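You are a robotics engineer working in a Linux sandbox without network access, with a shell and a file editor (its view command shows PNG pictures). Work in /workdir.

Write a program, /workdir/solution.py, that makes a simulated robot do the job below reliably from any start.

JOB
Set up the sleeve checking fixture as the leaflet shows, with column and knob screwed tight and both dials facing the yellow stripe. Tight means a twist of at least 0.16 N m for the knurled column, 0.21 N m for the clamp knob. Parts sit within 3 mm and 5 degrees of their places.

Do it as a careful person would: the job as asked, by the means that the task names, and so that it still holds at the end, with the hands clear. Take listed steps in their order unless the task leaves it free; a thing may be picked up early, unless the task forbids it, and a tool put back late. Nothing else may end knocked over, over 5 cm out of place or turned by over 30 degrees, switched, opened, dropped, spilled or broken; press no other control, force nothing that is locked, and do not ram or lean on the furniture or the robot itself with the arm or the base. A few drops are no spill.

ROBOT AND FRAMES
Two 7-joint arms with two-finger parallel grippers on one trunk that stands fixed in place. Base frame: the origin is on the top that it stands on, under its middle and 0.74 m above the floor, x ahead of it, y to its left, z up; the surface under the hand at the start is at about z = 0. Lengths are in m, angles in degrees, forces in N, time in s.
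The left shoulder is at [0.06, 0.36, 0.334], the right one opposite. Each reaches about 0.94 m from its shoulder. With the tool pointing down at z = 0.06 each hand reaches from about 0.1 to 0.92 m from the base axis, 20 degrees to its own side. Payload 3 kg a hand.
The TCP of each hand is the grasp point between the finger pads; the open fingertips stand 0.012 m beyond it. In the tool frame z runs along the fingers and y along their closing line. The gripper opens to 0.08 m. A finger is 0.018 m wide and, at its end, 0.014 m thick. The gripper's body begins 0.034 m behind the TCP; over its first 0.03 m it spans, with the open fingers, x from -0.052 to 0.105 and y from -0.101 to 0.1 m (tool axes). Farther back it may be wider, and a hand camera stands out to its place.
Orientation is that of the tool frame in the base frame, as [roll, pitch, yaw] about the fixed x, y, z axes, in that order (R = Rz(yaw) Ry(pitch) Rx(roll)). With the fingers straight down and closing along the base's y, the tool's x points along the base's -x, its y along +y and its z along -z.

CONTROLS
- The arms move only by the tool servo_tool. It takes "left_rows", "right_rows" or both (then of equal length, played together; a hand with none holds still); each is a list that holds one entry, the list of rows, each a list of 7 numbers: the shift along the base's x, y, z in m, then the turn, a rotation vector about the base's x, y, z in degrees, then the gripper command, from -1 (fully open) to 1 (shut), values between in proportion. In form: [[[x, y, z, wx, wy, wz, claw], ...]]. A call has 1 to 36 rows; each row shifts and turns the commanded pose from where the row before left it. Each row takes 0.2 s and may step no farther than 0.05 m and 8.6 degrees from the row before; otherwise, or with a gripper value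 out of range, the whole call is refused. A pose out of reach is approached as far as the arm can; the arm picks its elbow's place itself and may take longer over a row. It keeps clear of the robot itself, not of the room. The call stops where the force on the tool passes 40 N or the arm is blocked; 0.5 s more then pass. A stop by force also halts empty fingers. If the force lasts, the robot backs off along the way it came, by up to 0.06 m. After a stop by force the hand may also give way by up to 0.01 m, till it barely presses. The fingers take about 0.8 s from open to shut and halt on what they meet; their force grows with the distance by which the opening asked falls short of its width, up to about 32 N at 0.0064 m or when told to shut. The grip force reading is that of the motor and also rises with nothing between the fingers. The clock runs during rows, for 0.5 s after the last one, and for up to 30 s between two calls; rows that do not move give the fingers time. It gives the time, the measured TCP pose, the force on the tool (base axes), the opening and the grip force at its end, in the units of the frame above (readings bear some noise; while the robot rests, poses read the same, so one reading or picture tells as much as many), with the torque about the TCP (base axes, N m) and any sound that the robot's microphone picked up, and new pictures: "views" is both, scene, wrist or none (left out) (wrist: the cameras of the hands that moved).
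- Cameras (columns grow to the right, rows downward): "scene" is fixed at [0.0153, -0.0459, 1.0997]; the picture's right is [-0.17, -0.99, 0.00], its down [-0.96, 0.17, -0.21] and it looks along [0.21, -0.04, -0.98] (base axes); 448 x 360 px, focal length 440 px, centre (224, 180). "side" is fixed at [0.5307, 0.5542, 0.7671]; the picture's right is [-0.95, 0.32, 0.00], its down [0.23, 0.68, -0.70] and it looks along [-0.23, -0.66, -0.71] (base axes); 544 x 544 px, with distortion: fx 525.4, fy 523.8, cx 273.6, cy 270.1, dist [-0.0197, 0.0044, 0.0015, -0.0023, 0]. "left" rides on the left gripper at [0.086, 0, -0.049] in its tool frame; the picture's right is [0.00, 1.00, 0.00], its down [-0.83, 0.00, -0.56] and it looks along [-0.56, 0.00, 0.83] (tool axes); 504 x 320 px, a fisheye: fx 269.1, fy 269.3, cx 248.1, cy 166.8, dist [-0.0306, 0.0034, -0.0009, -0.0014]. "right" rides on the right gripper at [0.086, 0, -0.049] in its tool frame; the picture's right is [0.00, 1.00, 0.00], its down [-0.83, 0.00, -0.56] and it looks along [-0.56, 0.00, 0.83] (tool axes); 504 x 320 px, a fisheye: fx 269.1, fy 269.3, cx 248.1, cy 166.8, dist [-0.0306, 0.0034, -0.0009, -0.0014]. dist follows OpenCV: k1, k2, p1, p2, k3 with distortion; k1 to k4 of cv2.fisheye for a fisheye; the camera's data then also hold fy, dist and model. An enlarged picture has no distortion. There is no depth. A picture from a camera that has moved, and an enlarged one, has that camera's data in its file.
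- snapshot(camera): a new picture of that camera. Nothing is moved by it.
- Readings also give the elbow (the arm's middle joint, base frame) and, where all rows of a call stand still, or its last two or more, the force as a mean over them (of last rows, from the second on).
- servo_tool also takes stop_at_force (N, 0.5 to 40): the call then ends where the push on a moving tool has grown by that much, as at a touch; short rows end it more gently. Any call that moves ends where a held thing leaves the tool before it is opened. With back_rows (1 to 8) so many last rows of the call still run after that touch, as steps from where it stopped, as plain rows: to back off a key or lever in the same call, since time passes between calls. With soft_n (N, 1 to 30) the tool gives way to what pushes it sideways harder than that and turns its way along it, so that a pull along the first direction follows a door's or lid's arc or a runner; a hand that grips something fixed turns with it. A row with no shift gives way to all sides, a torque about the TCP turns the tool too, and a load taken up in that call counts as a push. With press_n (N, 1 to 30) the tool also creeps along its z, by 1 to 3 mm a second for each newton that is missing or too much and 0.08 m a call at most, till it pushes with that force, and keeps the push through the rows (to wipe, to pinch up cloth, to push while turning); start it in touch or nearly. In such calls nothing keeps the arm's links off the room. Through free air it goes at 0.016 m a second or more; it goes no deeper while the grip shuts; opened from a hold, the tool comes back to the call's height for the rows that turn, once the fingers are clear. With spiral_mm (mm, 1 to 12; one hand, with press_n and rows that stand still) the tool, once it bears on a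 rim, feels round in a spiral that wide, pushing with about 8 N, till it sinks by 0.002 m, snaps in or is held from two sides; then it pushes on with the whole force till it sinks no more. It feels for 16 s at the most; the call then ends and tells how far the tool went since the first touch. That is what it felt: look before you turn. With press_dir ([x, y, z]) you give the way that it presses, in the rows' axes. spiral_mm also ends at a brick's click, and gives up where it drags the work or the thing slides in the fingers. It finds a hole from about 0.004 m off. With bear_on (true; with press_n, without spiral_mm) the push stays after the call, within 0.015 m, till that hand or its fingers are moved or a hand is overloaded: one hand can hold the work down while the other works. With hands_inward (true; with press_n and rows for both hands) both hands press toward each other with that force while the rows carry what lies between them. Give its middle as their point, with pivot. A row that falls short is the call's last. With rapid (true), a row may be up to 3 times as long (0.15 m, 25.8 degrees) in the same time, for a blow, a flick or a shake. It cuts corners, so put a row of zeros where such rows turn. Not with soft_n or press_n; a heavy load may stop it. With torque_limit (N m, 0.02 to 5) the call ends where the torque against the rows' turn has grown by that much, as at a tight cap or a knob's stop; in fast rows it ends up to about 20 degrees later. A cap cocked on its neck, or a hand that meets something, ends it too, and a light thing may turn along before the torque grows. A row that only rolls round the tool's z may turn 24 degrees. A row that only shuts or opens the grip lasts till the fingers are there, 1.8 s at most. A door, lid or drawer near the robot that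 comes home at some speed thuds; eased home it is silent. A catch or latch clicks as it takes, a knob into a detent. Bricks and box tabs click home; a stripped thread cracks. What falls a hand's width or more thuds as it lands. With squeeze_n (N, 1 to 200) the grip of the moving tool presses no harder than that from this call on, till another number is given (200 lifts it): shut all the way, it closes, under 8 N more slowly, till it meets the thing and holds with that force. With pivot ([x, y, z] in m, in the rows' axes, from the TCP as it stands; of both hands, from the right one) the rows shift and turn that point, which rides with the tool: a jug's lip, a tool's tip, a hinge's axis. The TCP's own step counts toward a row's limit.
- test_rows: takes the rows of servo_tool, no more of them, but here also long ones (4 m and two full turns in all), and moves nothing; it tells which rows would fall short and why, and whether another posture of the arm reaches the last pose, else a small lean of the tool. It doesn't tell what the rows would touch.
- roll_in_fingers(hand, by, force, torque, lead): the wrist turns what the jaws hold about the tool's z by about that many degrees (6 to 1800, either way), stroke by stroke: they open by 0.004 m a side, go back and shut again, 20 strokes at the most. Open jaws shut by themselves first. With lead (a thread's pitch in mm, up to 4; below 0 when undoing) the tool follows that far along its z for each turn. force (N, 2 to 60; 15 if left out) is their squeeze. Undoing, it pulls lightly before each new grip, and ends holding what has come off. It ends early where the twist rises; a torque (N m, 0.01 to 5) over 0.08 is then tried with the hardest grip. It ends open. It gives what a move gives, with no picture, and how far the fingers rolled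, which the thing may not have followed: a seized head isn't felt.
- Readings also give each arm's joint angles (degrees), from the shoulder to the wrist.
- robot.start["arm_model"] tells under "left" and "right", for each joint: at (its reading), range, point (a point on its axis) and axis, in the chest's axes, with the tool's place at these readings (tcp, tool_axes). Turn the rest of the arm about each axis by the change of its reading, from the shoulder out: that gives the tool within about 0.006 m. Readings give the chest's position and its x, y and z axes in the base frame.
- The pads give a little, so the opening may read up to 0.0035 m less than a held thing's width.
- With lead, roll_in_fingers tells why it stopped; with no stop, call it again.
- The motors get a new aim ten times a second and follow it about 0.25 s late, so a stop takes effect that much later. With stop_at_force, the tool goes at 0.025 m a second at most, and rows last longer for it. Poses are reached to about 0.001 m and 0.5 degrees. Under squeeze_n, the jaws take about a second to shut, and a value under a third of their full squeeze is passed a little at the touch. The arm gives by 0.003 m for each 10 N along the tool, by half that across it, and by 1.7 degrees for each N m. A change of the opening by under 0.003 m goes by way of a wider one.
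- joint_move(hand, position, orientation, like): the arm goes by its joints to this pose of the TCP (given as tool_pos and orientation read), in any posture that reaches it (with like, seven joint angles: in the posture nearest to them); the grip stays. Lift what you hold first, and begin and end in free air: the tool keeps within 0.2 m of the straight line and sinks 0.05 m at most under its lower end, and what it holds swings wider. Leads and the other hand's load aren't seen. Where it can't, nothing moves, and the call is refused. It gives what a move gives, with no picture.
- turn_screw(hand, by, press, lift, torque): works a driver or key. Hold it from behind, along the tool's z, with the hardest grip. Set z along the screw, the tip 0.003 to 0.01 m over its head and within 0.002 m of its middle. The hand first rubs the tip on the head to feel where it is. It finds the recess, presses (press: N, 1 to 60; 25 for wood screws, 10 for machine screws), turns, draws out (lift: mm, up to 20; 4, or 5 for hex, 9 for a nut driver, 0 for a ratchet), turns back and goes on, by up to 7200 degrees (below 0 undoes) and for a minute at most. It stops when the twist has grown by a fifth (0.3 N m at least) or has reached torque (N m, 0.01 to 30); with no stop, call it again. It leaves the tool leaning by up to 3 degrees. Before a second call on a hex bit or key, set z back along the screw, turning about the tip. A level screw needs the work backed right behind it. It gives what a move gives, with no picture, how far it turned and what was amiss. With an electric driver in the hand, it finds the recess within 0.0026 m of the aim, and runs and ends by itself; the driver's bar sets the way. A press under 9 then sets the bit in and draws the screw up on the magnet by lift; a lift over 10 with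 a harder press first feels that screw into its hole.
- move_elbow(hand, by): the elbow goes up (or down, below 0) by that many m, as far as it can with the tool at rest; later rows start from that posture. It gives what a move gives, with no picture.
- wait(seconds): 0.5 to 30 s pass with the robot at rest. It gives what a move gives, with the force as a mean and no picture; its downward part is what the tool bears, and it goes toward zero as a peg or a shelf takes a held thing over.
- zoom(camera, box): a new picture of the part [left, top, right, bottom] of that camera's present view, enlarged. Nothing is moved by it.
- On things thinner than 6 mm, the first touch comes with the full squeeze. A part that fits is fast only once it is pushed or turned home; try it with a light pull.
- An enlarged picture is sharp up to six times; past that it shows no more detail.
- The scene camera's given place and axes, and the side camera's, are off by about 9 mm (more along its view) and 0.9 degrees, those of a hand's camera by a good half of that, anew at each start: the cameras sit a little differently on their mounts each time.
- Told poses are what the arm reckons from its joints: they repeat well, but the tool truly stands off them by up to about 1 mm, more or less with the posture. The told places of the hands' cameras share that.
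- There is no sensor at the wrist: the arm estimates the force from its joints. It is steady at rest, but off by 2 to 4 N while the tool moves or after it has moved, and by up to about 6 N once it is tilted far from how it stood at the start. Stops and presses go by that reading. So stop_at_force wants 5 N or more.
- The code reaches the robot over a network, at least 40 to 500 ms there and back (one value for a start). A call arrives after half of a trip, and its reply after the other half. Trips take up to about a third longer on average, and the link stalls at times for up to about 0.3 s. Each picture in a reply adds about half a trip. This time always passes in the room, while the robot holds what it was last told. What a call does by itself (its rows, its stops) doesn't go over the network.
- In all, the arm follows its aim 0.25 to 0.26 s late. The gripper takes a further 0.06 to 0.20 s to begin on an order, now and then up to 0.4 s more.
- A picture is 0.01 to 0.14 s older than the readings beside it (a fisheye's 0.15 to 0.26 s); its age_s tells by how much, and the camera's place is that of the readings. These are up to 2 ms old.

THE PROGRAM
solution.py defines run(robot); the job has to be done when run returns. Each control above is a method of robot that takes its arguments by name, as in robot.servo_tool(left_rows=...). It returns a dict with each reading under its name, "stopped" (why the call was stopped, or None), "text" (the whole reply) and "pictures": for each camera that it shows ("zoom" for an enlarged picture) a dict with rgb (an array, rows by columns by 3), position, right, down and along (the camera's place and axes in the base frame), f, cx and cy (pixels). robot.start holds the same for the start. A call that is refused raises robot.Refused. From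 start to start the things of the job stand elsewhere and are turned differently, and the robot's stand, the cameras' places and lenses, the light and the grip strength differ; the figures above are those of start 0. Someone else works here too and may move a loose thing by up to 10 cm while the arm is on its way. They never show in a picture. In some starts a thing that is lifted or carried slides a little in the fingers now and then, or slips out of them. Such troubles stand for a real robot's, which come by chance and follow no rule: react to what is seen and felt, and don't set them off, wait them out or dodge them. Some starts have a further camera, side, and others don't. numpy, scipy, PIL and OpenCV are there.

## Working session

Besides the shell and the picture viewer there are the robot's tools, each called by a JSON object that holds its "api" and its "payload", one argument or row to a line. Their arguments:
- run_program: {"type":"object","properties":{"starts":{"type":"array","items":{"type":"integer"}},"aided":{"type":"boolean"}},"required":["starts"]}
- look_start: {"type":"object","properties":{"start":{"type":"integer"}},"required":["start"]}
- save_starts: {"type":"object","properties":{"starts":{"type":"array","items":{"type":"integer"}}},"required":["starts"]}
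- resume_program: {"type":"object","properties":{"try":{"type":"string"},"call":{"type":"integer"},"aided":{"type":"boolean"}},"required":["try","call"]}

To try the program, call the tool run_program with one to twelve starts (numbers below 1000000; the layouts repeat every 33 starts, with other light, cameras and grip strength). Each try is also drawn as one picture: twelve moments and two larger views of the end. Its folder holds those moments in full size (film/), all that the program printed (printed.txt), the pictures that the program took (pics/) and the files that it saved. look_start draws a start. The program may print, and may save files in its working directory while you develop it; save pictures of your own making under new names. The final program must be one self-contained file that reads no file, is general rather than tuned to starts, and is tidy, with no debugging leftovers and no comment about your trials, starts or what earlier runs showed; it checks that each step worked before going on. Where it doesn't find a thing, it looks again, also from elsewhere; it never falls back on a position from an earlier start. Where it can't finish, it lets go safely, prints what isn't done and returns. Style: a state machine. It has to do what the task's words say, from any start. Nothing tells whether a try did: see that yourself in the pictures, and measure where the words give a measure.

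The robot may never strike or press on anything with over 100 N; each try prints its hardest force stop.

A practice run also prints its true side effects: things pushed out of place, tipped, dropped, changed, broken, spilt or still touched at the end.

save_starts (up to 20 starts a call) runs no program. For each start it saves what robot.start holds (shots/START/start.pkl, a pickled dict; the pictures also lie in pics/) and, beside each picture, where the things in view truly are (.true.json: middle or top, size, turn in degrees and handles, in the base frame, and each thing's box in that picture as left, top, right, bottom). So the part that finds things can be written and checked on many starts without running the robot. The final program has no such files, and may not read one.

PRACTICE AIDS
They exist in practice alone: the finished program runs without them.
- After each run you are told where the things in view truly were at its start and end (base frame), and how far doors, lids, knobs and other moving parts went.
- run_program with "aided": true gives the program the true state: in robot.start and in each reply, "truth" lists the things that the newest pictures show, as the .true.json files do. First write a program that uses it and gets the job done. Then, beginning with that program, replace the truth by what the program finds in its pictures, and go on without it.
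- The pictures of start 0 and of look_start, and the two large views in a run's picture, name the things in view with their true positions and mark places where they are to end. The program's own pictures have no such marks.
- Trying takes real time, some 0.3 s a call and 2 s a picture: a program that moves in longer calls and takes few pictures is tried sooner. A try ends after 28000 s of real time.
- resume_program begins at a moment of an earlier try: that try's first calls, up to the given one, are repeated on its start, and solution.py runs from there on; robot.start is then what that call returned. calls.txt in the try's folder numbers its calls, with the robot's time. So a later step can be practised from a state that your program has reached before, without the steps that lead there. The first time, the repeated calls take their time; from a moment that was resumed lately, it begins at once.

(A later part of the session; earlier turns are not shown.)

```bash
cd /workdir; cat src/g_cell.py; cat src/i_survey.py
```

```text
# ---------------------------------------------------------------- the work cell

TABLE = box((-300, 1200), (-1000, 1000), (-100, 0))
CAMERA_POLE = [cylinder(55, (0, 110), (-10, 0)), box((-70, 60), (-35, 35), (60, 110)), cylinder(30, (0, 1100), (-15, 0))]
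CLUTTER = box((-300, 1200), (-1000, 1000), (-100, 105))
UNEXPLORED = [box((0, 310), (-1000, 1000), (-400, 0)).moved(pose(0.53 * X) @ LEAFLET_SLOPE),
              box((660, 1200), (-1000, 1000), (0, 1200))]


@dataclass(eq=False)
class Thing:
    kind: str
    pose: np.ndarray
    score: float = 0.0
    fitted: bool = False
    mishaps: int = 0

    @property
    def shape(self):
        return SHAPES[self.kind]

    @property
    def middle(self):
        return apply(self.pose, self.shape.middle)

    @property
    def doubtful(self):
        """Whether it may not be there at all: it was faintly seen, or has often foiled the hand."""
        return not self.fitted and (self.score < FAIR_FIT or self.mishaps > 2)

    def solids(self):
        return self.shape.placed(self.pose)


@dataclass(eq=False)
class Seat:
    """A part's place on the base, in mm: how deep it goes onto what receives it, and how far it may fall home."""
    kind: str
    place: tuple
    receiver: str
    depth: float
    drop: float = 0.0
    twist: float = 0.0
    pose: np.ndarray | None = None
    filled_by: Thing | None = None
    tries: int = 0

    def height_of(self, thing):
        """How far above its home a part is that has entered this seat; infinite if it hasn't."""
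        off = thing.middle - apply(self.pose, thing.shape.middle)
        lean = angle(thing.pose[:3, 2], Z)
        entered = (thing.kind == self.kind and np.linalg.norm(off[:2]) < 4 * MM and -3 < off[2] / MM < self.depth
                   and (min(lean, 180 - lean) if self.kind in ("bridge", "washer") else lean) < 8)
        return off[2] if entered else np.inf


def seats_on(base):
    """The seats in the leaflet's order."""
    stud, bushes = BASE_HOLES["stud"], (BUSH_SPACING, -BUSH_SPACING)
    seats = [*(Seat("button", (*hole, 9), "base", 13, 7.5) for hole in BASE_HOLES["rest"]),
             Seat("spigot", (*BASE_HOLES["centre"], 9), "base", 13, 4.5),
             Seat("column", (*stud, 22), "base", 14, twist=0.24),
             Seat("pillar", (*BASE_HOLES["pillar"], 9), "base", 13, 1.5),
             Seat("sleeve", (0, 0, 33), "spigot", 10, 3),
             Seat("bridge", (0, 0, 80), "column", 31, 3),
             Seat("washer", (*stud, 92), "column", 19, 9),
             Seat("knob", (*stud, 100), "column", 11, twist=0.3),
             *(Seat("bush", (0, y, 81), "bridge", 11, 4.5) for y in bushes),
             *(Seat("dial", (0, y, 64), "bush", 37, 9) for y in bushes)]
    for seat in seats:
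        seat.pose = base.pose @ pose(MM * np.array(seat.place))
    return seats


class Cell:
    """Both arms and all that is known of the table. One arm works while the other is parked."""

    def __init__(self, robot):
        readings = dict(robot.start)
        self.hands = [Hand(name, robot, readings) for name in ("left", "right")]
        self.things, self.seats, self.outline = [], [], None
        stands = [solid for hand in self.hands for solid in hand.arm.stand()]
        self.fixed = [TABLE, *CAMERA_POLE, *stands]
        for hand in self.hands:
            hand.stands = stands
        self.parking = {hand: self.parking_posture(hand) for hand in self.hands}

    @staticmethod
    def parking_posture(hand):
        foot = hand.arm.points[0] * [1, 1, 0]
        outward = 25 * np.sign(foot[1])
        q, strain = hand.arm.postures(pose(foot + 0.33 * heading(outward) + 0.45 * Z, turn(Z, outward) @ TOOL_DOWN)[None])
        return q[0, strain.argmin()]

    def other(self, hand):
        return self.hands[hand is self.hands[0]]

    def of_kind(self, *kinds):
        return [thing for thing in self.things if thing.kind in kinds]

    def loose_parts(self):
        return [thing for thing in self.things if thing.shape.loose and not thing.fitted]

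    def open_seats(self, kind):
        return [seat for seat in self.seats if seat.kind == kind and seat.filled_by is None]

    def forget(self, thing):
        self.things = [other for other in self.things if other is not thing]

    def on_table(self, point, margin=5 * MM):
        return cv2.pointPolygonTest(self.outline, (float(point[0]), float(point[1])), True) > margin

    def solids(self, but=()):
        """The things on the table and the robot's fixed parts."""
        held = [hand.held for hand in self.hands]
        return self.fixed + [solid for thing in self.things if thing not in but and thing not in held
                             for solid in thing.solids()]

    def bounds(self):
        """The room behind the leaflet is out of bounds."""
        for leaflet in self.of_kind("leaflet"):
            return [box(((leaflet.pose[0, 3] + 0.105) / MM, 1200), (-1000, 1000), (0, 1200))]
        return UNEXPLORED

    def obstacles(self, hand, but=()):
        """All that this hand must keep off once the other one is parked."""
        other = self.other(hand)
        parked = self.parking[other]
        tool = other.arm.chain(parked[None])[2][0]
        return (self.solids(but) + self.bounds() + other.arm.links(parked)
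                + [solid.moved(tool) for solid in PALM + fingers(FULL_OPENING)])

    def is_parked(self, hand):
        return np.abs(hand.posture - self.parking[hand]).max() < 0.2

    def park(self, hand):
        if not self.is_parked(hand):
            self.go(hand, self.parking[hand], self.solids() + self.bounds() + self.other(hand).solids())

    def travel(self, hand, q):
        self.park(self.other(hand))
        self.go(hand, q, self.obstacles(hand))

    @staticmethod
    def go(hand, q, obstacles):
        route = hand.route(q, obstacles + [CLUTTER])
        if route is None:
            raise Setback(f"no free way for the {hand.name} arm")
        hand.follow(route)

    def picture(self, hand, target, radius):
        picture = hand.picture(target, radius, [solid for each in self.hands for solid in each.solids()])
        self.explain(picture)
        return picture

    def explain(self, picture):
        for board in self.of_kind("pin block", "parts board"):
            picture.claim(board.shape, board.pose)

    def viewpoints(self, hand, target, span, elevations, apart_from, subject):
        """Postures from which this hand sees the target, each with its cost."""
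        choices = list(itertools.product(range(0, 360, 30), elevations))
        tools = np.array([hand.viewing_pose(target, span, yaw, elevation) for yaw, elevation in choices])
        eyes = (tools @ hand.mount)[:, :3, 3]
        costs = np.array([2.5 * elevations.index(elevation) for _, elevation in choices])
        costs += 40 * np.maximum(0, 0.08 - tools[:, 0, 3])
        for picture in apart_from:
            costs += [0.3 * max(0.0, 40 - angle(eye - target, picture.eye - target)) for eye in eyes]
        obstacles = self.obstacles(hand, but=[subject])
        spots = target + 0.012 * np.array([X, Y, -X, -Y]) + 0.004 * Z
        for solid in obstacles:
            costs += 3 * (solid.hides(spots, eyes[:, None]) & (solid.gap(spots) > 0)).sum(axis=1)
        q, strain = hand.arm.postures(tools)
        costs = costs[:, None] + strain + 0.6 * np.abs(q - hand.posture).max(axis=2) + 1.5 * self.is_parked(hand)
        q, costs = q.reshape(-1, 7), costs.ravel()
        costs[hand.room(q, obstacles + [CLUTTER]) < TRAVEL_MARGIN] = np.inf
        best = costs.reshape(strain.shape).argmin(axis=1) + strain.shape[1] * np.arange(len(tools))
        return [(costs[k], hand, q[k]) for k in best if np.isfinite(costs[k])]

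    def look(self, target, radius, span=0.28, elevations=(80, 62), apart_from=(), subject=None, hands=None):
        """A picture of the target from the best free viewpoint; the first elevations are preferred."""
        hands = hands or [hand for hand in self.hands if distance(target, hand.arm.points[0]) < 1.0]
        views = []
        for extra in (0, 1, 2):
            views += [(cost + 2 * extra, hand, q) for each in hands for cost, hand, q in
                      self.viewpoints(each, target, span + 0.08 * extra, elevations, apart_from, subject)]
            views.sort(key=lambda view: view[0])
            if views and views[0][0] < 6 + 2 * extra:
                break
        for _, hand, q in views[:6]:
            try:
                self.travel(hand, q)
            except Setback:
                continue
            return self.picture(hand, target, radius)
        return None

    def rise(self):
        """Takes both hands straight up, then back from the table's far edge, and parks them."""
        for hand in self.hands:
            hand.slide(shifted(hand.tool, Z * max(0.0, 0.36 - hand.tool[2, 3])))
            hand.slide(shifted(hand.tool, X * min(0.0, 0.5 - hand.tool[0, 3])))
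        for hand in sorted(self.hands, key=lambda each: distance(each.posture, self.parking[each])):
            self.park(hand)


# ---------------------------------------------------------------- looking over the table

def sweep_spots(round_number):
    """Spots that cover the table row by row; each round takes other ones."""
    xs, ys = ((0.13, 0.33, 0.53), np.linspace(0.6, -0.6, 7)) if round_number % 2 == 0 else (
        (0.05, 0.23, 0.43, 0.6), np.linspace(-0.7, 0.7, 8))
    return [np.array([x, y, 0.01]) for row, y in enumerate(ys) for x in xs[::1 - 2 * (row % 2)]]


def overview(cell, spot, round_number=0):
    return cell.look(spot, 0.145, 0.42 - 0.04 * min(round_number, 2), ((86, 70, 55), (68, 82, 55))[round_number > 0])


def base_sightings(cell, hand, base):
    """Groups of sightings of the base: one with only the wrist turning between them, the others single."""
    top = apply(base.pose, BASE_TOP * MM * Z)
    q, strain = hand.arm.postures(pose(top + 0.13 * Z, TOOL_DOWN) @ SPINS[::4])
    rolled, singles = [], []
    for roll in np.linspace(hand.arm.low[6] + 0.5, hand.arm.high[6] - 0.5, 4):
        with suppress(Setback):
            cell.travel(hand, np.r_[q.reshape(-1, 7)[strain.argmin(), :6], roll])
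            rolled.append(cell.picture(hand, top, 0.1))
    for span, elevations in ((0.25, (86, 75)), (0.4, (55, 65)), (0.3, (35, 45))):
        singles.append(cell.look(top, 0.11, span, elevations, list(filter(None, singles)), base, [hand]))
    groups = [[sighting_of_base(picture, base.pose) for picture in group if picture]
              for group in (rolled, *zip(singles))]
    return [list(filter(None, group)) for group in groups]


def find_furnishings(cell, pictures):
    """Adds the boards and the leaflet that the pictures show and that aren't known yet."""
    for kind in ("parts board", "pin block", "leaflet"):
        if not cell.of_kind(kind):
            cell.things += filter(None, [find_large(kind, pictures, cell, 5 * MM)])
    for picture in pictures:
        cell.explain(picture)


def guesses_from(picture, thing, cell):
    """Poses near the thing's believed place that one picture suggests, at several distances from the camera."""
    for place, poses in sites(thing.kind, picture, cell):
        if distance(place[:2], thing.middle[:2]) < max(thing.shape.radius, 0.025):
            T = best_fit(thing.kind, poses, [picture], cell.solids())[0]
            ray = unit(apply(T, thing.shape.middle) - picture.eye)
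            yield from (*poses, *(shifted(T, depth * MM * ray) for depth in range(-15, 16, 5)))


def examine(cell, thing):
    """Looks at a part from close by and from two sides or more. It is kept, in its true pose, only if it is there."""
    shape, pictures, best = thing.shape, [], (thing.pose, 0.0, [])
    guesses = [*shaken(thing.pose, shape, 6), thing.pose @ flipped(thing.kind)]
    before = thing.middle  #dev
    cell.forget(thing)
    while len(pictures) < 4 and (not best[2] or 0.8 * FAINT_FIT < best[1] < FAIR_FIT):
        picture = cell.look(thing.middle, shape.radius + 0.035, 0.25 + shape.radius / 2, (56, 70, 45, 84), pictures)
        if picture is None:
            break
        guesses += guesses_from(picture, thing, cell)
        for pair in ((other, picture) for other in pictures if distance(other.eye, picture.eye) > 0.05):
            best = max(best, (*best_fit(thing.kind, guesses, pair, cell.solids(), 250), pair), key=lambda fit: fit[1])
        pictures.append(picture)
    thing.pose, thing.score, pair = best
    log('  examine', thing.kind, round(thing.score, 2), before.round(3), '->', thing.middle.round(4), 'tilt', round(angle(thing.pose[:3, 2], Z)), [p.n for p in pictures], [p.n for p in pair], overlaps(thing, cell), TRUTH(thing))  #dev
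    if thing.score < GOOD_FIT or overlaps(thing, cell):
        return False
    thing.pose = settled(thing, pair, cell)
    cell.things.append(thing)
    for other in sorted(cell.of_kind(thing.kind), key=lambda each: each.score)[:-COUNTS[thing.kind]]:
        if other.doubtful and other is not thing:
            cell.forget(other)
    return True


def missing_kinds(cell):
    return [kind for kind, count in COUNTS.items() if sum(not thing.doubtful for thing in cell.of_kind(kind)) < count]


def find_parts(cell, pictures, kinds):
    """Adds the missing parts that the pictures show and a close look bears out."""
    doubted = []
    for thing in sorted((each for kind in kinds for each in candidates(kind, pictures, cell)),
                        key=lambda each: -each.score):
        if thing.kind not in missing_kinds(cell) or overlaps(thing, cell):
            continue
        log(' candidate', thing.kind, round(thing.score, 2), thing.middle.round(3), TRUTH(thing))  #dev
        like = [place for kind, place in doubted if kind == thing.kind]
        if len(like) < 4 and all(distance(place, thing.middle) > 0.02 for place in like):
            place = thing.middle
            if not examine(cell, thing):
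                doubted.append((thing.kind, place))


def survey(cell):
    """Finds the base, tunes both cameras on it, and finds all else that lies in plain view."""
    pictures = []
    for round_number in range(2):
        pictures += filter(None, (overview(cell, spot, round_number) for spot in sweep_spots(round_number)))
        for hand in cell.hands:
            hand.calibration.learn_wood([picture for picture in pictures if picture.calibration is hand.calibration])
        base = find_large("base", pictures, cell, 20 * MM)
        if base:
            break
    else:
        raise Setback("the fixture's base was not found")
    cell.things = [base]
    groups = [group for hand in sorted(cell.hands, key=cell.is_parked) for group in base_sightings(cell, hand, base)]
    log('sightings', [len(g) for g in groups])  #dev
    calibrate([hand.calibration for hand in cell.hands], groups, base)
    cell.seats, cell.outline = seats_on(base), table_outline(pictures)
    find_furnishings(cell, pictures)
    log('large', [(t.kind, t.pose[:3, 3].round(4).tolist()) for t in cell.things])  #dev
    find_parts(cell, pictures, COUNTS)
    for kind in missing_kinds(cell):
        search(cell, kind, None, 1)
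    return base


def search(cell, kind, near, rounds=3):
    """Looks for the missing parts of a kind, first round this place or their board and then all over the table."""
    for board in cell.of_kind("pin block" if kind in PIN_LENGTHS else "parts board")[:near is None]:
        near = board.middle
    for round_number in range(1, rounds + 1):
        spots = sweep_spots(round_number)
        if near is not None:
            near = near * [1, 1, 0] + 0.01 * Z
            spots = [near] + sorted(spots, key=lambda spot: distance(spot, near))
        for spot in spots:
            if kind not in missing_kinds(cell):
                return
            pictures = [overview(cell, spot, round_number)] if cell.on_table(spot, -0.08) else []
            if any(pictures):
                find_furnishings(cell, pictures)
                find_parts(cell, pictures, missing_kinds(cell))
```

```bash
cd /workdir; cat src/j_plan.py
```

```text
# ---------------------------------------------------------------- planning a move of a part

HOVER_HEIGHT = 0.128
STAND_OFF = 45 * MM
TILTS = (0, 10, 20, 30, 38, 45, 52, 59, 65, 71, 80, 90, 105, 120, 128, 135, 143, 152, 160, 180)

ACROSS, ENDWISE = [np.eye(3)], [turn(X, 90)]


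def closing_lines(spins, rolls=(0,), about=X):
    return [turn(about, roll) @ turn(Z, spin) for spin in spins for roll in rolls]


# Where a part may be gripped: width in mm, turns of the closing line from the part's y, the range of tilts about
# that line, heights or points between the pads in mm, and an extra cost
GRIP_SPOTS = {
    "button": [(14, ACROSS, (0, 180), (18.5, 21.5), 0), (24, ENDWISE, (0, 0), (12,), 16)],
    "spigot": [(37.2, ACROSS, (0, 180), (23.5, 29), 0), (34, ENDWISE, (0, 0), (17,), 16)],
    "column": [(26, ACROSS, (0, 135), (52, 40, 25), 0)],
    "pillar": [(20, ACROSS, (0, 135), (62, 48, 35), 0)],
    "sleeve": [(56, ACROSS, (0, 180), (15, 22), 0), (30, ENDWISE, (0, 0), (15,), 16)],
    "washer": [(26, ACROSS, (0, 90), (4.5, 6.8), 0), (8, ENDWISE, (0, 0), (4,), 16)],
    "knob": [(33, ACROSS, (0, 180), (9.5, 13.5), 0), (19, ENDWISE, (0, 0), (9.5,), 16)],
    "bush": [(20, ACROSS, (0, 180), (15.5, 18), 0), (20, ENDWISE, (0, 0), (10,), 16)],
    "bridge": [(28, closing_lines([90]), (0, 45), [(0, y, 6), (0, y, 9.5)], abs(y) / 9)
               for y in (0, 14, -14, 36, -36, 56, -56, 72, -72)],
    "dial": [(44, closing_lines([0, 180]), (0, 135), (DIAL_CENTRE,), 0),
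             (18, closing_lines([90, 270]), (0, 59), (DIAL_CENTRE + 8,), 0),
             (44, closing_lines([0, 180], (-20, 20, -38, 38)), (52, 128), (DIAL_CENTRE,), 5),
             (8, closing_lines([0, 180]), (45, 135), (26,), 7)],
}

# The tilts at which a part may be let go on the table so that it comes to stand or to lie
RESTING_TILTS = {"button": (0, 90, 105, 120), "spigot": (0, 90, 102, 112), "column": (0, 90), "pillar": (0, 90),
                 "sleeve": (0, 15, 30, 90, 100, 108), "washer": (0, 20, 40), "knob": (0, 15, 30, 90, 102, 112),
                 "bush": (0, 12, 90, 105, 115), "bridge": (0,), "dial": (90, 75)}


@dataclass(eq=False)
class Grip:
    """A way to hold a part: the tool's pose in the part's frame, and its tilt from the part's axis."""
    tool: np.ndarray
    width: float
    tilt: float
    cost: float


def grip_families(kind):
    """The grips of a part in families of one direction each, the best families first."""
    families = []
    for width, lines, (least, most), spots, extra in GRIP_SPOTS[kind]:
        tilts = {sign * tilt for tilt in TILTS if least <= tilt <= most for sign in (-1, 1)}
        points = [MM * (spot * Z if np.isscalar(spot) else np.array(spot)) for spot in spots]
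        for line, tilt in itertools.product(lines, tilts):
            direction = line @ turn(Y, tilt) @ TOOL_DOWN
            on_pad = [(x, z) for x in (0, -4, 4) for z in ((3, 5, 7, 8.3, 9.6) if x == tilt == 0 else (3, 6.5, 9))]
            cost = extra + (5 + abs(tilt) / 15 if tilt else 0)
            family = [Grip(pose(point, direction) @ pose(-MM * np.array([x, 0, z])), width * MM, tilt,
                           cost + 1.2 * rank + abs(x) * (0.15 if tilt else 0.6) + 0.035 * (z - 3) ** 2)
                      for rank, point in enumerate(points) for x, z in on_pad]
            families.append(sorted(family, key=lambda grip: grip.cost))
    return sorted(families, key=lambda family: family[0].cost)


GRIPS = {kind: grip_families(kind) for kind in GRIP_SPOTS}


def equivalents(kind, T):
    """The poses in which the part fills the same room in the same way."""
    if kind == "dial":
        return T[None]
    if kind == "bridge":
        return np.concatenate([T @ SPINS[::12], T @ flipped(kind) @ SPINS[::12]])
    T = pose(T[:3, 3], axes(T[:3, 2], Z + 0.01 * X))
    return np.concatenate([T @ SPINS, T @ flipped(kind) @ SPINS]) if kind == "washer" else T @ SPINS


@cache
def hand_skin(opening):
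    """Points on the hand in mixed order, and the distance that each is to keep."""
    parts = [(solid, 5 * MM, 1.5 * MM) for solid in fingers(opening)] + [(solid, 9 * MM, 5 * MM) for solid in PALM]
    skin = np.vstack([np.column_stack([points, np.full(len(points), margin)])
                      for solid, spacing, margin in parts for points in [solid.skin(spacing)]])
    skin = np.random.default_rng(0).permutation(skin[clearance(PALM, skin[:, None, :3]) > -1 * MM])
    return skin[:, :3], skin[:, 3]


def raised(poses, height):
    poses = np.array(poses)
    poses[..., 2, 3] += height
    return poses


def backed_off(tools, by=STAND_OFF):
    return tools @ pose(-by * Z)


def hovering(tools, balls=HAND_BALLS, least=0.03):
    """The poses above these in which the hand clears all that stands about on the table."""
    lowest = (tools[..., 2, :3] @ balls[:, :3].T - balls[:, 3]).min(axis=-1) + tools[..., 2, 3]
    return raised(tools, np.maximum(HOVER_HEIGHT - lowest, least))


def gaps_of_hand(solids, tools, opening):
    """How much room the hand has to spare at each tool pose, up to 6 mm."""
    points, margins = hand_skin(round(opening, 4))
    gaps = clearance(solids, apply_all(tools, points[:150]), margins[:150], 6 * MM)
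    if (gaps > 0).any():
        gaps[gaps > 0] = clearance(solids, apply_all(tools[gaps > 0], points), margins, 6 * MM)
    return gaps


def tightness(solids, tools, opening, way_out):
    """A cost for how near the hand comes to the solids at these tool poses and leaving them; infinite if too near."""
    costs = np.where(gaps_of_hand(solids, tools, opening) > 0, 0.0, np.inf)
    for by in (6 * MM, 20 * MM):
        free = np.isfinite(costs)
        if free.any():
            gaps = gaps_of_hand(solids, way_out(tools[free], by), opening)
            costs[free] += np.where(gaps > 0, (1 - gaps / (6 * MM)) ** 2, np.inf)
    return costs


def stances(hand, paths, obstacles):
    """For paths of tool poses that end in free air: the best posture at that end, and its cost."""
    q, costs = hand.arm.postures(paths[0])
    count, ways = costs.shape
    q, costs = q.reshape(-1, 7), (costs + hand.reluctance(paths[0])[:, None]).ravel()
    for stage, tools in enumerate(paths):
        live = np.flatnonzero(np.isfinite(costs))
        if len(live) and stage:
            moved, reached = hand.arm.solve(tools[live // ways], q[live], 14, 0.05)
            costs[live] += np.where(reached & (np.abs(moved - q[live]).max(axis=1) < 0.9), hand.arm.strain(moved),
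                                    np.inf) / len(paths)
            q[live] = moved
        if len(live):
            room = clearance(obstacles, *hand.arm.balls(q[live]))
            costs[live] += np.where(room > 8 * MM, 40 * np.maximum(0, 0.03 - room), np.inf)
    best = costs.reshape(count, ways).argmin(axis=1) + ways * np.arange(count)
    return q[best], costs[best]


@dataclass
class Site:
    """Where a part is taken or left: its possible poses there, and what else is about."""
    shape: Shape
    poses: np.ndarray
    solids: list
    taking: bool = False
    depth: float = 0.0
    drop: float = 0.0
    known: dict = field(default_factory=dict)

    def path(self, tools, grip):
        """From these poses of the tool out to free air."""
        if self.taking:
            return [tools, backed_off(tools), hovering(backed_off(tools))]
        return [tools, hovering(tools, loaded_hand(self.shape, inverse(grip.tool)), self.depth + 0.03)]

    def has_room(self, family):
        """For each pose, whether some grip of the family may have room here."""
        if family[0] not in self.known:
            tools = raised(self.poses @ np.array([grip.tool for grip in family])[:, None], self.drop)
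            points, margins = hand_skin(round(family[0].width + 5 * MM, 4))
            room = tools[..., 2, 2] < (-0.3 if self.taking else 0.1)
            room &= (tools[..., 2, :3] @ points.T - margins).min(axis=-1) + tools[..., 2, 3] > 0
            if room.any():
                room[room] = clearance(self.solids, apply_all(tools[room], points[:150]), margins[:150], MM) > 0
            self.known[family[0]] = room.any(axis=0)
        return self.known[family[0]]

    def reach(self, hand, family, obstacles):
        """For each pose, the cost of the arm's reaching it with a grip of this family."""
        if (hand, family[0]) not in self.known:
            costs, live = np.full(len(self.poses), np.inf), self.has_room(family)
            if live.any():
                costs[live] = stances(hand, self.path(self.poses[live] @ family[0].tool, family[0]), obstacles)[1]
            self.known[hand, family[0]] = costs
        return self.known[hand, family[0]]

    def best_way(self, grip, costs):
        """The cost, the tool's pose and the opening of the best way to work here with this grip."""
        best = (np.inf, None, None)
        ways = ([(0.0, slack, cost) for slack, cost in ((8 * MM, 0), (4.5 * MM, 1), (2.5 * MM, 2.5))] if self.taking
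                else [(drop, 3 * MM, 600 * drop) for drop in np.arange(0, self.drop + 0.1 * MM, 1.5 * MM)])
        for drop, slack, cost in ways:
            live = np.flatnonzero(costs + cost < best[0])
            if len(live):
                tools = raised(self.poses[live] @ grip.tool, drop)
                totals = costs[live] + cost + tightness(self.solids, tools, grip.width + 2 * slack,
                                                        backed_off if self.taking else raised)
                if totals.min() < best[0]:
                    best = totals.min(), tools[totals.argmin()], grip.width + 2 * slack
        return best


@dataclass
class Move:
    """A planned move: the tool's poses at the taking and the leaving, and the opening on the way in."""
    hand: Hand
    grip: Grip
    taking: np.ndarray
    opening: float
    target: Site
    leaving: np.ndarray
    cost: float


def in_contact(thing, T, others, heights, slack):
    """The other parts that this one, at pose T, would run into on its way straight up."""
    points = apply(T, thing.shape.skin) + np.array(heights)[:, None, None] * Z
    return [other for other in others if other is not thing and clearance(other.solids(), points).min() < slack]


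def taking_site(cell, thing, ignoring=()):
    return Site(thing.shape, equivalents(thing.kind, thing.pose), cell.solids(but=ignoring) + cell.bounds(), True)


def plan_move(cell, thing, source, target, families=None, ignoring=()):
    """The best way to take the thing from the source to the target with one grip, or None."""
    obstacles = {hand: cell.obstacles(hand, but=[thing, *ignoring]) for hand in cell.hands}
    best, least = None, np.inf
    for family, hand in itertools.product(families or GRIPS[thing.kind], cell.hands):
        if least < 1.2 * family[0].cost + 2:
            break
        if not (source.has_room(family).any() and target.has_room(family).any()):
            continue
        from_costs = source.reach(hand, family, obstacles[hand]) + 0.7 * cell.is_parked(hand)
        if not np.isfinite(from_costs).any():
            continue
        to_costs = target.reach(hand, family, obstacles[hand])
        for grip in family:
            if grip.cost + from_costs.min() + to_costs.min() < least:
                from_cost, taking, opening = source.best_way(grip, from_costs)
                cost, leaving, _ = target.best_way(grip, to_costs + from_cost + grip.cost)
                if cost < least:
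                    best, least = Move(hand, grip, taking, opening, target, leaving, cost), cost
    return best


def free_spots(cell, thing):
    """Bare places on the table with room round them, the handiest first."""
    spots = np.array([(x, y, 0.004) for x in np.arange(0.16, 0.56, 0.02) for y in np.arange(-0.6, 0.61, 0.02)])
    spots = spots[[cell.on_table(spot, thing.shape.radius + 0.05) for spot in spots]]
    solids = [solid for solid in cell.solids(but=[thing]) if solid is not TABLE]
    room = clearance(solids, spots[:, None], thing.shape.radius, 0.06)
    from_feet = np.min([np.linalg.norm(spots - hand.arm.points[0] * [1, 1, 0], axis=1) for hand in cell.hands], axis=0)
    costs = np.linalg.norm(spots - thing.middle, axis=1) - 8 * room + 4 * np.maximum(0, 0.36 - from_feet)
    chosen = []
    for k in np.argsort(costs):
        if room[k] > 0.012 and len(chosen) < 3 and all(distance(spots[k], other) > 0.1 for other in chosen):
            chosen.append(spots[k] * [1, 1, 0])
    return chosen


def resting_sites(cell, thing):
    """Sites at which the part may be left on the table: standing before lying, flat before leaning."""
    shape, lean = thing.shape, angle(thing.pose[:3, 2], Z)
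    spots, solids = free_spots(cell, thing), cell.solids(but=[thing]) + cell.bounds()
    for tilt, spot in itertools.product(RESTING_TILTS[thing.kind], spots):
        if tilt <= 90 or lean > 135:
            rotations = [turn(Y, tilt), turn(Y, -tilt)] if tilt else [np.eye(3)]
            rise = -min(((shape.skin - shape.middle) @ rotation[2]).min() for rotation in rotations)
            yield Site(shape, np.concatenate([pose(spot + rise * Z) @ SPINS @ pose(-rotation @ shape.middle, rotation)
                                              for rotation in rotations]), solids)


def plan_setting_down(cell, thing):
    source = taking_site(cell, thing)
    return next(filter(None, (plan_move(cell, thing, source, target) for target in resting_sites(cell, thing))), None)


def plan_leaving(cell, hand, site):
    """The tool's pose for leaving the held part at this site, held as it now is, or None."""
    grip = Grip(inverse(hand.hold), hand.held_width, 0.0, 0.0)
    turns = np.linalg.norm(rotation_vector((site.poses @ grip.tool)[:, :3, :3] @ hand.tool[:3, :3].T), axis=1)
    return site.best_way(grip, site.reach(hand, [grip], cell.obstacles(hand)) + 3 * turns)[1]


def plan_turning(cell, dial, facing):
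    """The best way to grip a standing dial by its faces and turn it on the spot to this rotation, or None."""
    source = taking_site(cell, dial)
    others = cell.solids(but=[dial])
    short_way = np.degrees(rotation_vector(facing @ dial.pose[:3, :3].T)[2])
    families = [family for family in GRIPS["dial"] if family[0].width < 0.03 and family[0].tilt == 0]
    moves = []
    for hand, family, degrees in itertools.product(cell.hands, families, (short_way, short_way - 360 * np.sign(short_way))):
        for grip in family[:6]:
            tools = np.array([dial.pose @ pose(rotation=turn(Z, part * degrees)) @ grip.tool
                              for part in np.linspace(1, 0, 9)])
            path = [*tools[:-1, None], *source.path(tools[-1:], grip)]
            cost = stances(hand, path, cell.obstacles(hand))[1]
            cost += tightness(others, tools, grip.width + 6 * MM, raised).max()
            cost, taking, opening = source.best_way(grip, cost + grip.cost + abs(degrees) / 90 + cell.is_parked(hand))
            if taking is not None:
                moves.append((Move(hand, grip, taking, opening, source, tools[0], cost), path, degrees))
                break
    return min(moves, key=lambda option: option[0].cost, default=None)
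```

```bash
cd /workdir; cat src/k_job.py
```

```text
# ---------------------------------------------------------------- close checks

def seen_shift(picture, thing, blockers):
    """How far off its believed place one picture shows a thing, or None if it isn't there."""
    offsets = [np.zeros(3), *(1.5 * MM * heading(degrees) for degrees in range(0, 360, 60))]
    fit = Fit(thing.shape, [shifted(thing.pose, offset) for offset in offsets], [picture], blockers,
              (0.5, 0.5, 0.02, 1, 1, 1.5) if thing.shape.loose else FIXED, samples=400)
    fit.guesses[:] = thing.pose
    fit.refine(2.5, 1.2, 0.5).keep(1, 3.5 * MM)
    shift = fit.middles(fit.as_seen(0))[0] - thing.middle
    log('    shift', thing.kind, (shift * 1e3).round(1), round(fit.score[0], 2), picture.n)  #dev
    return shift if fit.score[0] > FAINT_FIT else None


def seen_hold(hand, picture, blockers):
    """The held part's pose in the tool's frame as the picture shows it, or None."""
    expected = hand.tool @ hand.hold
    guesses = [hand.tool @ pose((x * MM, 0, z * MM), turn(Y, degrees)) @ hand.hold
               for x, z, degrees in itertools.product((-4, 0, 4), (-3, 0, 3, 7), (-24, -12, -5, 0, 5, 12, 24))]
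    fit = Fit(hand.held.shape, guesses, [picture], blockers, (3, 0.3, 3, 1, 15, 1.5), hand.tool[:3, :3], 80)
    fit.refine(2.5, 1.2).keep(8)
    fit.guesses[:], fit.samples = expected, 400
    fit.refine(0.8, 0.4).keep(1)
    hold = inverse(hand.tool) @ fit.as_seen(0)[0]
    log('    hold', hand.held.kind, ((apply(hold, hand.held.shape.middle) - apply(hand.hold, hand.held.shape.middle)) * 1e3).round(1), np.degrees(rotation_vector(hold[:3, :3] @ hand.hold[:3, :3].T)).round(1), round(fit.score[0], 2), picture.n, round(hand.opening * 1e3, 1))  #dev
    return hold if fit.score[0] > FAINT_FIT else None


def seen_in_seat(seat, thing, pictures, blockers):
    """The part's pose as the pictures show it in or over its seat, or None."""
    home = pose(seat.pose[:3, 3], upright(thing.pose)[:3, :3]) if seat.kind == "dial" else seat.pose
    fit = Fit(thing.shape, [raised(home, height * MM) for height in (0, 2, 4, 6, 8, 11)], pictures, blockers,
              (0.7, 0.7, 6, 2, 2, 15 if seat.kind == "dial" else 1), samples=300)
    fit.refine(2, 1, 0.5).keep(1)
    log('    seated', seat.kind, ((fit.middles(fit.poses)[0] - apply(home, thing.shape.middle)) * 1e3).round(1), round(angle(fit.poses[0][:3, 2], Z), 1), round(fit.score[0], 2), fit.edge_scores()[1].round(2), [p.n for p in pictures], TRUTH(thing))  #dev
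    return fit.poses[0] if fit.score[0] > FAINT_FIT else None


def is_home(seat, T):
    middle, lean = SHAPES[seat.kind].middle, angle(T[:3, 2], Z)
    return distance(apply(T, middle), apply(seat.pose, middle)) < 2.2 * MM and min(lean, 180 - lean) < 4


def steady(picture, cell, base):
    """Corrects a picture's place so that it shows the base just where it stands."""
    shift = seen_shift(picture, base, cell.solids(but=[base]))
    if shift is not None:
        picture.correction, picture.doubt = picture.correction - shift, 0.3 * MM


# ---------------------------------------------------------------- the job

THREAD_PITCH = 1.5
TRIES_PER_SEAT = 14
MOST_SETBACKS = 40


class State(Enum):
    SURVEY = auto()
    CHOOSE = auto()
    SEARCH = auto()
    EXAMINE = auto()
    PLAN = auto()
    TAKE = auto()
    CARRY = auto()
    SET_DOWN = auto()
    INSERT = auto()
    SCREW = auto()
    CHECK = auto()
    FACE_DIALS = auto()
    REVIEW = auto()
    RECOVER = auto()
    GIVE_UP = auto()
    DONE = auto()


class Job:
    """The state machine. Each state is a method that returns the next state."""

    def __init__(self, robot):
        self.robot, self.cell = robot, Cell(robot)
        self.base = self.seat = self.thing = self.move = None
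        self.to_seat = False
        self.last_seen = {}
        self.setbacks = 0
        self.trouble = "too many tries failed"

    def run(self):
        state = State.SURVEY
        while state is not State.DONE:
            log(state.name, self.thing and self.thing.kind, CLOCK(self))  #dev
            try:
                state = getattr(self, state.name.lower())()
            except (Setback, self.robot.Refused) as setback:
                self.trouble, self.setbacks = str(setback), self.setbacks + 1
                log('   !!', state.name, str(setback)[:150])  #dev
                if isinstance(setback, Slip):
                    self.cell.forget(setback.thing)
                    self.last_seen[setback.thing.kind] = setback.place
                state = State.DONE if state is State.GIVE_UP else State.RECOVER

    # ---- helpers

    def seat_site(self, ignoring=()):
        seat, cell = self.seat, self.cell
        poses = seat.pose @ SPINS if seat.kind == "dial" else equivalents(seat.kind, seat.pose)
        if seat.kind == "bridge":
            poses = poses[:2]
        return Site(SHAPES[seat.kind], poses, cell.solids(but=[self.thing, *ignoring]) + cell.bounds(),
                    depth=seat.depth * MM, drop=seat.drop * MM)

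    def go_above(self, hand, path):
        """Travels to the free end of a path of tool poses, in a posture from which the arm can follow it."""
        q, cost = stances(hand, [tool.reshape(1, 4, 4) for tool in path], self.cell.obstacles(hand, but=[self.thing]))
        if not np.isfinite(cost[0]):
            raise Setback(f"the {hand.name} arm does not reach there")
        self.cell.travel(hand, q[0])

    def withdraw(self, hand):
        hand.slide(hovering(hand.tool, hand.carried_balls(), 0.045), stride=0.02)

    def let_go(self, hand):
        thing, hand.held = hand.held, None
        thing.pose = hand.tool @ hand.hold
        hand.set_opening(hand.held_width + 6 * MM)
        self.withdraw(hand)

    def close_on(self, thing, move, path, squeeze=200):
        """Goes down the path and shuts the fingers on the part; False if that fails."""
        hand = move.hand
        hand.shunned.append(move.taking)
        self.go_above(hand, path)
        hand.set_opening(move.opening)
        hand.creep(backed_off(move.taking))
        picture = self.cell.picture(hand, thing.middle, thing.shape.radius + 0.015)
        shift = seen_shift(picture, thing, self.cell.solids(but=[thing]))
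        if shift is not None:
            taking = shifted(move.taking, shift * [1, 1, 0])
            hand.slide(backed_off(taking, 0.8 * STAND_OFF))
            hand.slide(taking, stop_at_force=10)
            if hand.at(taking):
                hand.set_opening(0.0, squeeze_n=squeeze)
                log('    closed', round(hand.opening * 1e3, 1), np.round(hand.reading('wrist_force'), 1))  #dev
                if -4 * MM < hand.opening - move.grip.width < 2 * MM:
                    hand.shunned.pop()
                    return True
                hand.set_opening(move.opening)
            log('    missed', ((inverse(taking) @ hand.tool)[:3, 3] * 1e3).round(1))  #dev
            hand.slide(backed_off(taking), stride=0.015)
        self.withdraw(hand)
        return False

    def look_at_hold(self, hand):
        """Takes a picture of the held part and what is under it, and notes how it sits in the fingers."""
        shape = hand.held.shape
        picture = self.cell.picture(hand, apply(hand.tool @ hand.hold, shape.middle) - 0.012 * Z, shape.radius + 0.03)
        hold = seen_hold(hand, picture, self.cell.solids())
        if hold is not None:
            hand.hold = hold
        return picture

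    def confirm(self, seat, thing, least_views=1):
        """Looks at a seat from up to three sides, and notes whether the part is home in it."""
        middle, pictures = apply(seat.pose, thing.shape.middle), []
        for view in range(1, 4):
            picture = self.cell.look(middle, max(0.07, thing.shape.radius + 0.02), 0.27, (42, 54, 66), pictures, thing)
            if picture:
                steady(picture, self.cell, self.base)
                pictures.append(picture)
            if pictures and view >= least_views:
                seen = seen_in_seat(seat, thing, pictures, self.cell.solids(but=[thing]))
                if seen is not None and is_home(seat, seen):
                    return self.fill(seat, thing, seen)
        seat.filled_by, thing.fitted = None, False
        return False

    @staticmethod
    def fill(seat, thing, seen):
        thing.pose = pose(seat.pose[:3, 3], upright(seen)[:3, :3]) if seat.kind == "dial" else seat.pose
        seat.filled_by, thing.fitted = thing, True
        return True

    def on_thread(self):
        return bool(self.seat.twist and np.isfinite(self.seat.height_of(self.thing)))

    # ---- states

    def survey(self):
        self.cell.rise()
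        self.base = survey(self.cell)
        return State.CHOOSE

    def choose(self):
        """Takes up the first seat that is still empty, and a part for it."""
        self.seat = next((seat for seat in self.cell.seats if seat.filled_by is None), None)
        if self.seat is None:
            return State.FACE_DIALS
        self.seat.tries += 1
        if self.seat.tries > TRIES_PER_SEAT:
            return State.GIVE_UP
        parts = [thing for thing in self.cell.loose_parts() if thing.kind == self.seat.kind]
        if not parts:
            return State.SEARCH
        self.thing = min(parts, key=lambda thing: distance(thing.middle, self.seat.pose[:3, 3]) + 0.3 * thing.mishaps)
        return State.EXAMINE

    def search(self):
        search(self.cell, self.seat.kind, self.last_seen.get(self.seat.kind))
        if any(thing.kind == self.seat.kind for thing in self.cell.loose_parts()):
            return State.CHOOSE
        self.trouble = f"no {self.seat.kind} was found"
        return State.GIVE_UP

    def examine(self):
        thing, seat, place = self.thing, self.seat, self.thing.middle
        if not examine(self.cell, thing):
            self.last_seen[thing.kind] = place
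            find_parts(self.cell, list(filter(None, [overview(self.cell, place * [1, 1, 0])])), [thing.kind])
            return State.CHOOSE
        if not seat.twist and np.isfinite(seat.height_of(thing)) and is_home(seat, thing.pose):
            self.fill(seat, thing, thing.pose)
            return State.CHOOSE
        return State.PLAN

    def plan(self):
        """Plans a move to the seat; failing that, one that clears the way or gives a better grip."""
        cell, thing, seat = self.cell, self.thing, self.seat
        loose = cell.loose_parts()
        in_the_way = in_contact(thing, thing.pose, loose, (0.008, 0.02, 0.04), -2.5 * MM)
        if not in_the_way and thing.kind == seat.kind:
            in_the_way = in_contact(thing, seat.pose, loose, (0.0, 0.02, 0.04), 1 * MM)
            families = GRIPS[thing.kind]
            if seat.twist:
                families = [[grip for grip in families[0] if abs(grip.tool[0, 3]) < 0.1 * MM]]

            def to_seat(*ignoring):
                return plan_move(cell, thing, taking_site(cell, thing, ignoring), self.seat_site(ignoring), families,
                                 ignoring)

            self.move, self.to_seat = None if in_the_way else to_seat(), True
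            if self.move:
                return State.TAKE
            near = [other for other in loose if other is not thing and min(
                distance(other.middle, thing.middle), distance(other.middle, seat.pose[:3, 3])) < 0.16]
            if not in_the_way and near and to_seat(*near):
                in_the_way = [other for other in near if to_seat(other)] or near
        if in_the_way:
            self.thing = min(in_the_way, key=lambda other: other.mishaps)
            self.thing.mishaps += 1
            if self.thing.mishaps < 4:
                return State.EXAMINE
        self.move, self.to_seat = None if self.on_thread() else plan_setting_down(cell, self.thing), False
        if self.move is None:
            self.thing.mishaps += 1
            seat.tries += 2
            raise Setback(f"there is no way to grip the {self.thing.kind}")
        return State.TAKE

    def take(self):
        move, thing, hand = self.move, self.thing, self.move.hand
        log('    plan', hand.name, 'tilt', move.grip.tilt, 'cost', round(move.cost, 1), 'open', round((move.opening - move.grip.width) * 500, 1), 'to_seat', self.to_seat, 'pad', (inverse(move.grip.tool)[:3, 3] * 1e3).round(1), 'leave', move.leaving[:3, 3].round(4))  #dev
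        if not self.close_on(thing, move, taking_site(self.cell, thing).path(move.taking, move.grip)):
            thing.mishaps += 1
            return State.CHOOSE
        hand.hold, hand.held_width = inverse(move.grip.tool), move.grip.width
        if self.on_thread():
            return State.SCREW
        hand.held = thing
        hand.slide(raised(hand.tool, 0.02), stride=0.005)
        self.withdraw(hand)
        return State.CARRY

    def carry(self):
        """Brings the part over its target, and makes sure that it can be left there as it now sits."""
        move, hand = self.move, self.move.hand
        for _ in range(2):
            grip = Grip(inverse(hand.hold), hand.held_width, 0.0, 0.0)
            self.go_above(hand, move.target.path(move.leaving, grip))
            self.look_at_hold(hand)
            move.leaving = plan_leaving(self.cell, hand, move.target)
            if move.leaving is None:
                raise Setback(f"the {self.thing.kind} has shifted too far in the fingers")
            if np.linalg.norm(rotation_vector(move.leaving[:3, :3] @ hand.tool[:3, :3].T)) < 0.2:
                break
        return State.INSERT if self.to_seat else State.SET_DOWN

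    def set_down(self):
        hand, leaving = self.move.hand, self.move.leaving
        hand.slide(pose(np.r_[leaving[:2, 3], hand.tool[2, 3]], leaving[:3, :3]))
        hand.creep(raised(leaving, 0.015))
        hand.slide(raised(leaving, -2.5 * MM), stride=0.002, stop_at_force=6)
        self.let_go(hand)
        return State.CHOOSE

    def insert(self):
        """Lines the part up by sight and lowers it; where it stands on a rim, it feels for the way in."""
        seat, hand = self.seat, self.move.hand
        home, leaving = seat.pose[:3, 3], self.move.leaving
        part = leaving @ hand.hold
        drop, above = part[2, 3] - home[2], (seat.depth + 6) * MM
        receiver = min(self.cell.of_kind(seat.receiver), key=lambda thing: distance(thing.middle, home))
        seated = pose(home, part[:3, :3])

        def height():
            return (hand.tool @ hand.hold)[2, 3] - home[2]

        def engaged():
            return height() < (seat.depth * MM - 1.5 * MM if seat.twist else drop + 2.5 * MM)

        hand.shunned.append(leaving)
        hand.slide(pose(np.r_[leaving[:2, 3], hand.tool[2, 3]], leaving[:3, :3]))
        for _ in range(3):
            hand.creep(raised(seated @ inverse(hand.hold), above))
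            shift = seen_shift(self.look_at_hold(hand), receiver,
                               self.cell.solids(but=[receiver]) + hand.held.shape.placed(hand.tool @ hand.hold))
            aim = shifted(seated, 0 * Z if shift is None else shift * [1, 1, 0]) @ inverse(hand.hold)
            hand.slide(raised(aim, above - 2 * MM), stride=0.003, twist=2)
            stopped = hand.slide(raised(aim, drop - (0 if drop > MM else 1.5 * MM)), stride=0.003, stop_at_force=9)
            log('    down', round(height() * 1e3, 1), 'drop', round(drop * 1e3, 1), bool(stopped), ((hand.tool - aim)[:2, 3] * 1e3).round(1), np.round(hand.reading('wrist_force'), 1))  #dev
            if not engaged():
                reply = hand.play([np.zeros(6)], press_n=10, spiral_mm=4, press_dir=[0, 0, -1])
                log('    spiral', round(height() * 1e3, 1), ((hand.tool - aim)[:2, 3] * 1e3).round(1), (reply['stopped'] or '')[30:110])  #dev
            if engaged() or height() < seat.depth * MM / 2:
                hand.shunned.pop()
                if seat.twist:
                    return State.SCREW
                self.let_go(hand)
                return State.CHECK
            hand.slide(raised(hand.tool, above - height()), stride=0.005)
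        raise Setback(f"the {seat.kind} does not go in")

    def screw(self):
        """Turns the part down in stages, following it by sight, until it is home and has twice borne the twist."""
        hand, seat, thing = self.move.hand, self.seat, self.thing
        thing.pose, hand.held = hand.tool @ hand.hold, None
        tight, degrees = 0, 720
        for _ in range(12):
            reply = hand.call("roll_in_fingers", hand=hand.name, by=degrees, force=15, torque=seat.twist,
                              lead=THREAD_PITCH)
            log('    roll', round(((hand.tool @ hand.hold)[2, 3] - seat.pose[2, 3]) * 1e3, 1), round(angle(hand.tool[:3, 2], -Z), 1), hand.reading('wrist_torque'), reply['stopped'], EXTRA(reply))  #dev
            picture = self.cell.picture(hand, thing.middle, thing.shape.radius + 0.03)
            seen = seen_in_seat(seat, thing, [picture], self.cell.solids(but=[thing]))
            if seen is None:
                break
            thing.pose = raised(seat.pose, max(0.0, seen[2, 3] - seat.pose[2, 3]))
            tight = tight + 1 if "torque asked" in (reply["stopped"] or "") else 0
            if tight == 2:
                break
            turned_along = pose(thing.pose[:3, 3], upright(hand.tool @ inverse(self.move.grip.tool))[:3, :3])
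            hand.slide(turned_along @ self.move.grip.tool, stride=0.003, twist=2)
        hand.set_opening(hand.held_width + 10 * MM)
        self.withdraw(hand)
        if tight < 2:
            raise Setback(f"the {seat.kind} did not tighten")
        return State.CHECK

    def check(self):
        self.confirm(self.seat, self.thing)
        return State.CHOOSE

    def face_dials(self):
        """Turns each dial in its bush until it is seen to face the stripe."""
        for seat in (seat for seat in self.cell.seats if seat.kind == "dial"):
            self.thing = dial = seat.filled_by
            if not self.confirm(seat, dial, 2):
                return State.CHOOSE
            log('    facing', round(angle(dial.pose[:3, 0], seat.pose[:3, 0]), 1))  #dev
            if angle(dial.pose[:3, 0], seat.pose[:3, 0]) > 2.5:
                seat.tries += 1
                if seat.tries > TRIES_PER_SEAT:
                    return State.GIVE_UP
                self.turn_dial(dial)
                return State.FACE_DIALS
        return State.REVIEW

    def turn_dial(self, dial):
        option = plan_turning(self.cell, dial, self.base.pose[:3, :3])
        if option is None:
            raise Setback("there is no way to turn the dial")
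        move, path, degrees = option
        hand = move.hand
        log('    turn', hand.name, round(degrees), round(move.cost, 1))  #dev
        if self.close_on(dial, move, path, squeeze=12):
            count = int(abs(degrees) / 6) + 1
            for done in range(0, count, 36):
                hand.play([np.r_[0, 0, 0, 0, 0, degrees / count]] * min(36, count - done))
            dial.pose = pose(dial.pose[:3, 3], upright(hand.tool @ inverse(move.grip.tool))[:3, :3])
            hand.set_opening(move.grip.width + 6 * MM)
            self.withdraw(hand)

    def review(self):
        """Makes sure that what the bridge doesn't lock in is still home, and takes the hands away."""
        for seat in self.cell.seats:
            if seat.kind in ("sleeve", "bridge", "knob") and not self.confirm(seat, seat.filled_by):
                return State.CHOOSE
        self.cell.rise()
        print("The fixture is set up.")
        return State.DONE

    def recover(self):
        """Gets the hands clear, and puts down what one of them still holds."""
        if self.setbacks > MOST_SETBACKS or (self.base is None and self.setbacks > 2):
            return State.GIVE_UP
        for hand in self.cell.hands:
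            if hand.held is None and hand.asked_opening < hand.opening - 3 * MM:
                hand.set_opening(hand.opening + 8 * MM)
            if not self.cell.is_parked(hand):
                self.withdraw(hand)
            if hand.held:
                self.thing, self.to_seat = hand.held, False
                self.thing.pose = hand.tool @ hand.hold
                for site in resting_sites(self.cell, self.thing):
                    self.move.target, self.move.leaving = site, plan_leaving(self.cell, hand, site)
                    if self.move.leaving is not None:
                        return State.CARRY
                return State.GIVE_UP
        return State.CHOOSE if self.base else State.SURVEY

    def give_up(self):
        undone = [seat.kind for seat in self.cell.seats if seat.filled_by is None]
        print(f"Not done: {', '.join(undone) or ('facing the dials' if self.base else 'anything')} ({self.trouble}).")
        for hand in self.cell.hands:
            if hand.held:
                hand.slide(raised(hand.tool, -hand.tool[2, 3]), stop_at_force=8)
                self.let_go(hand)
        self.cell.rise()
        return State.DONE


def run(robot):
    Job(robot).run()
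```

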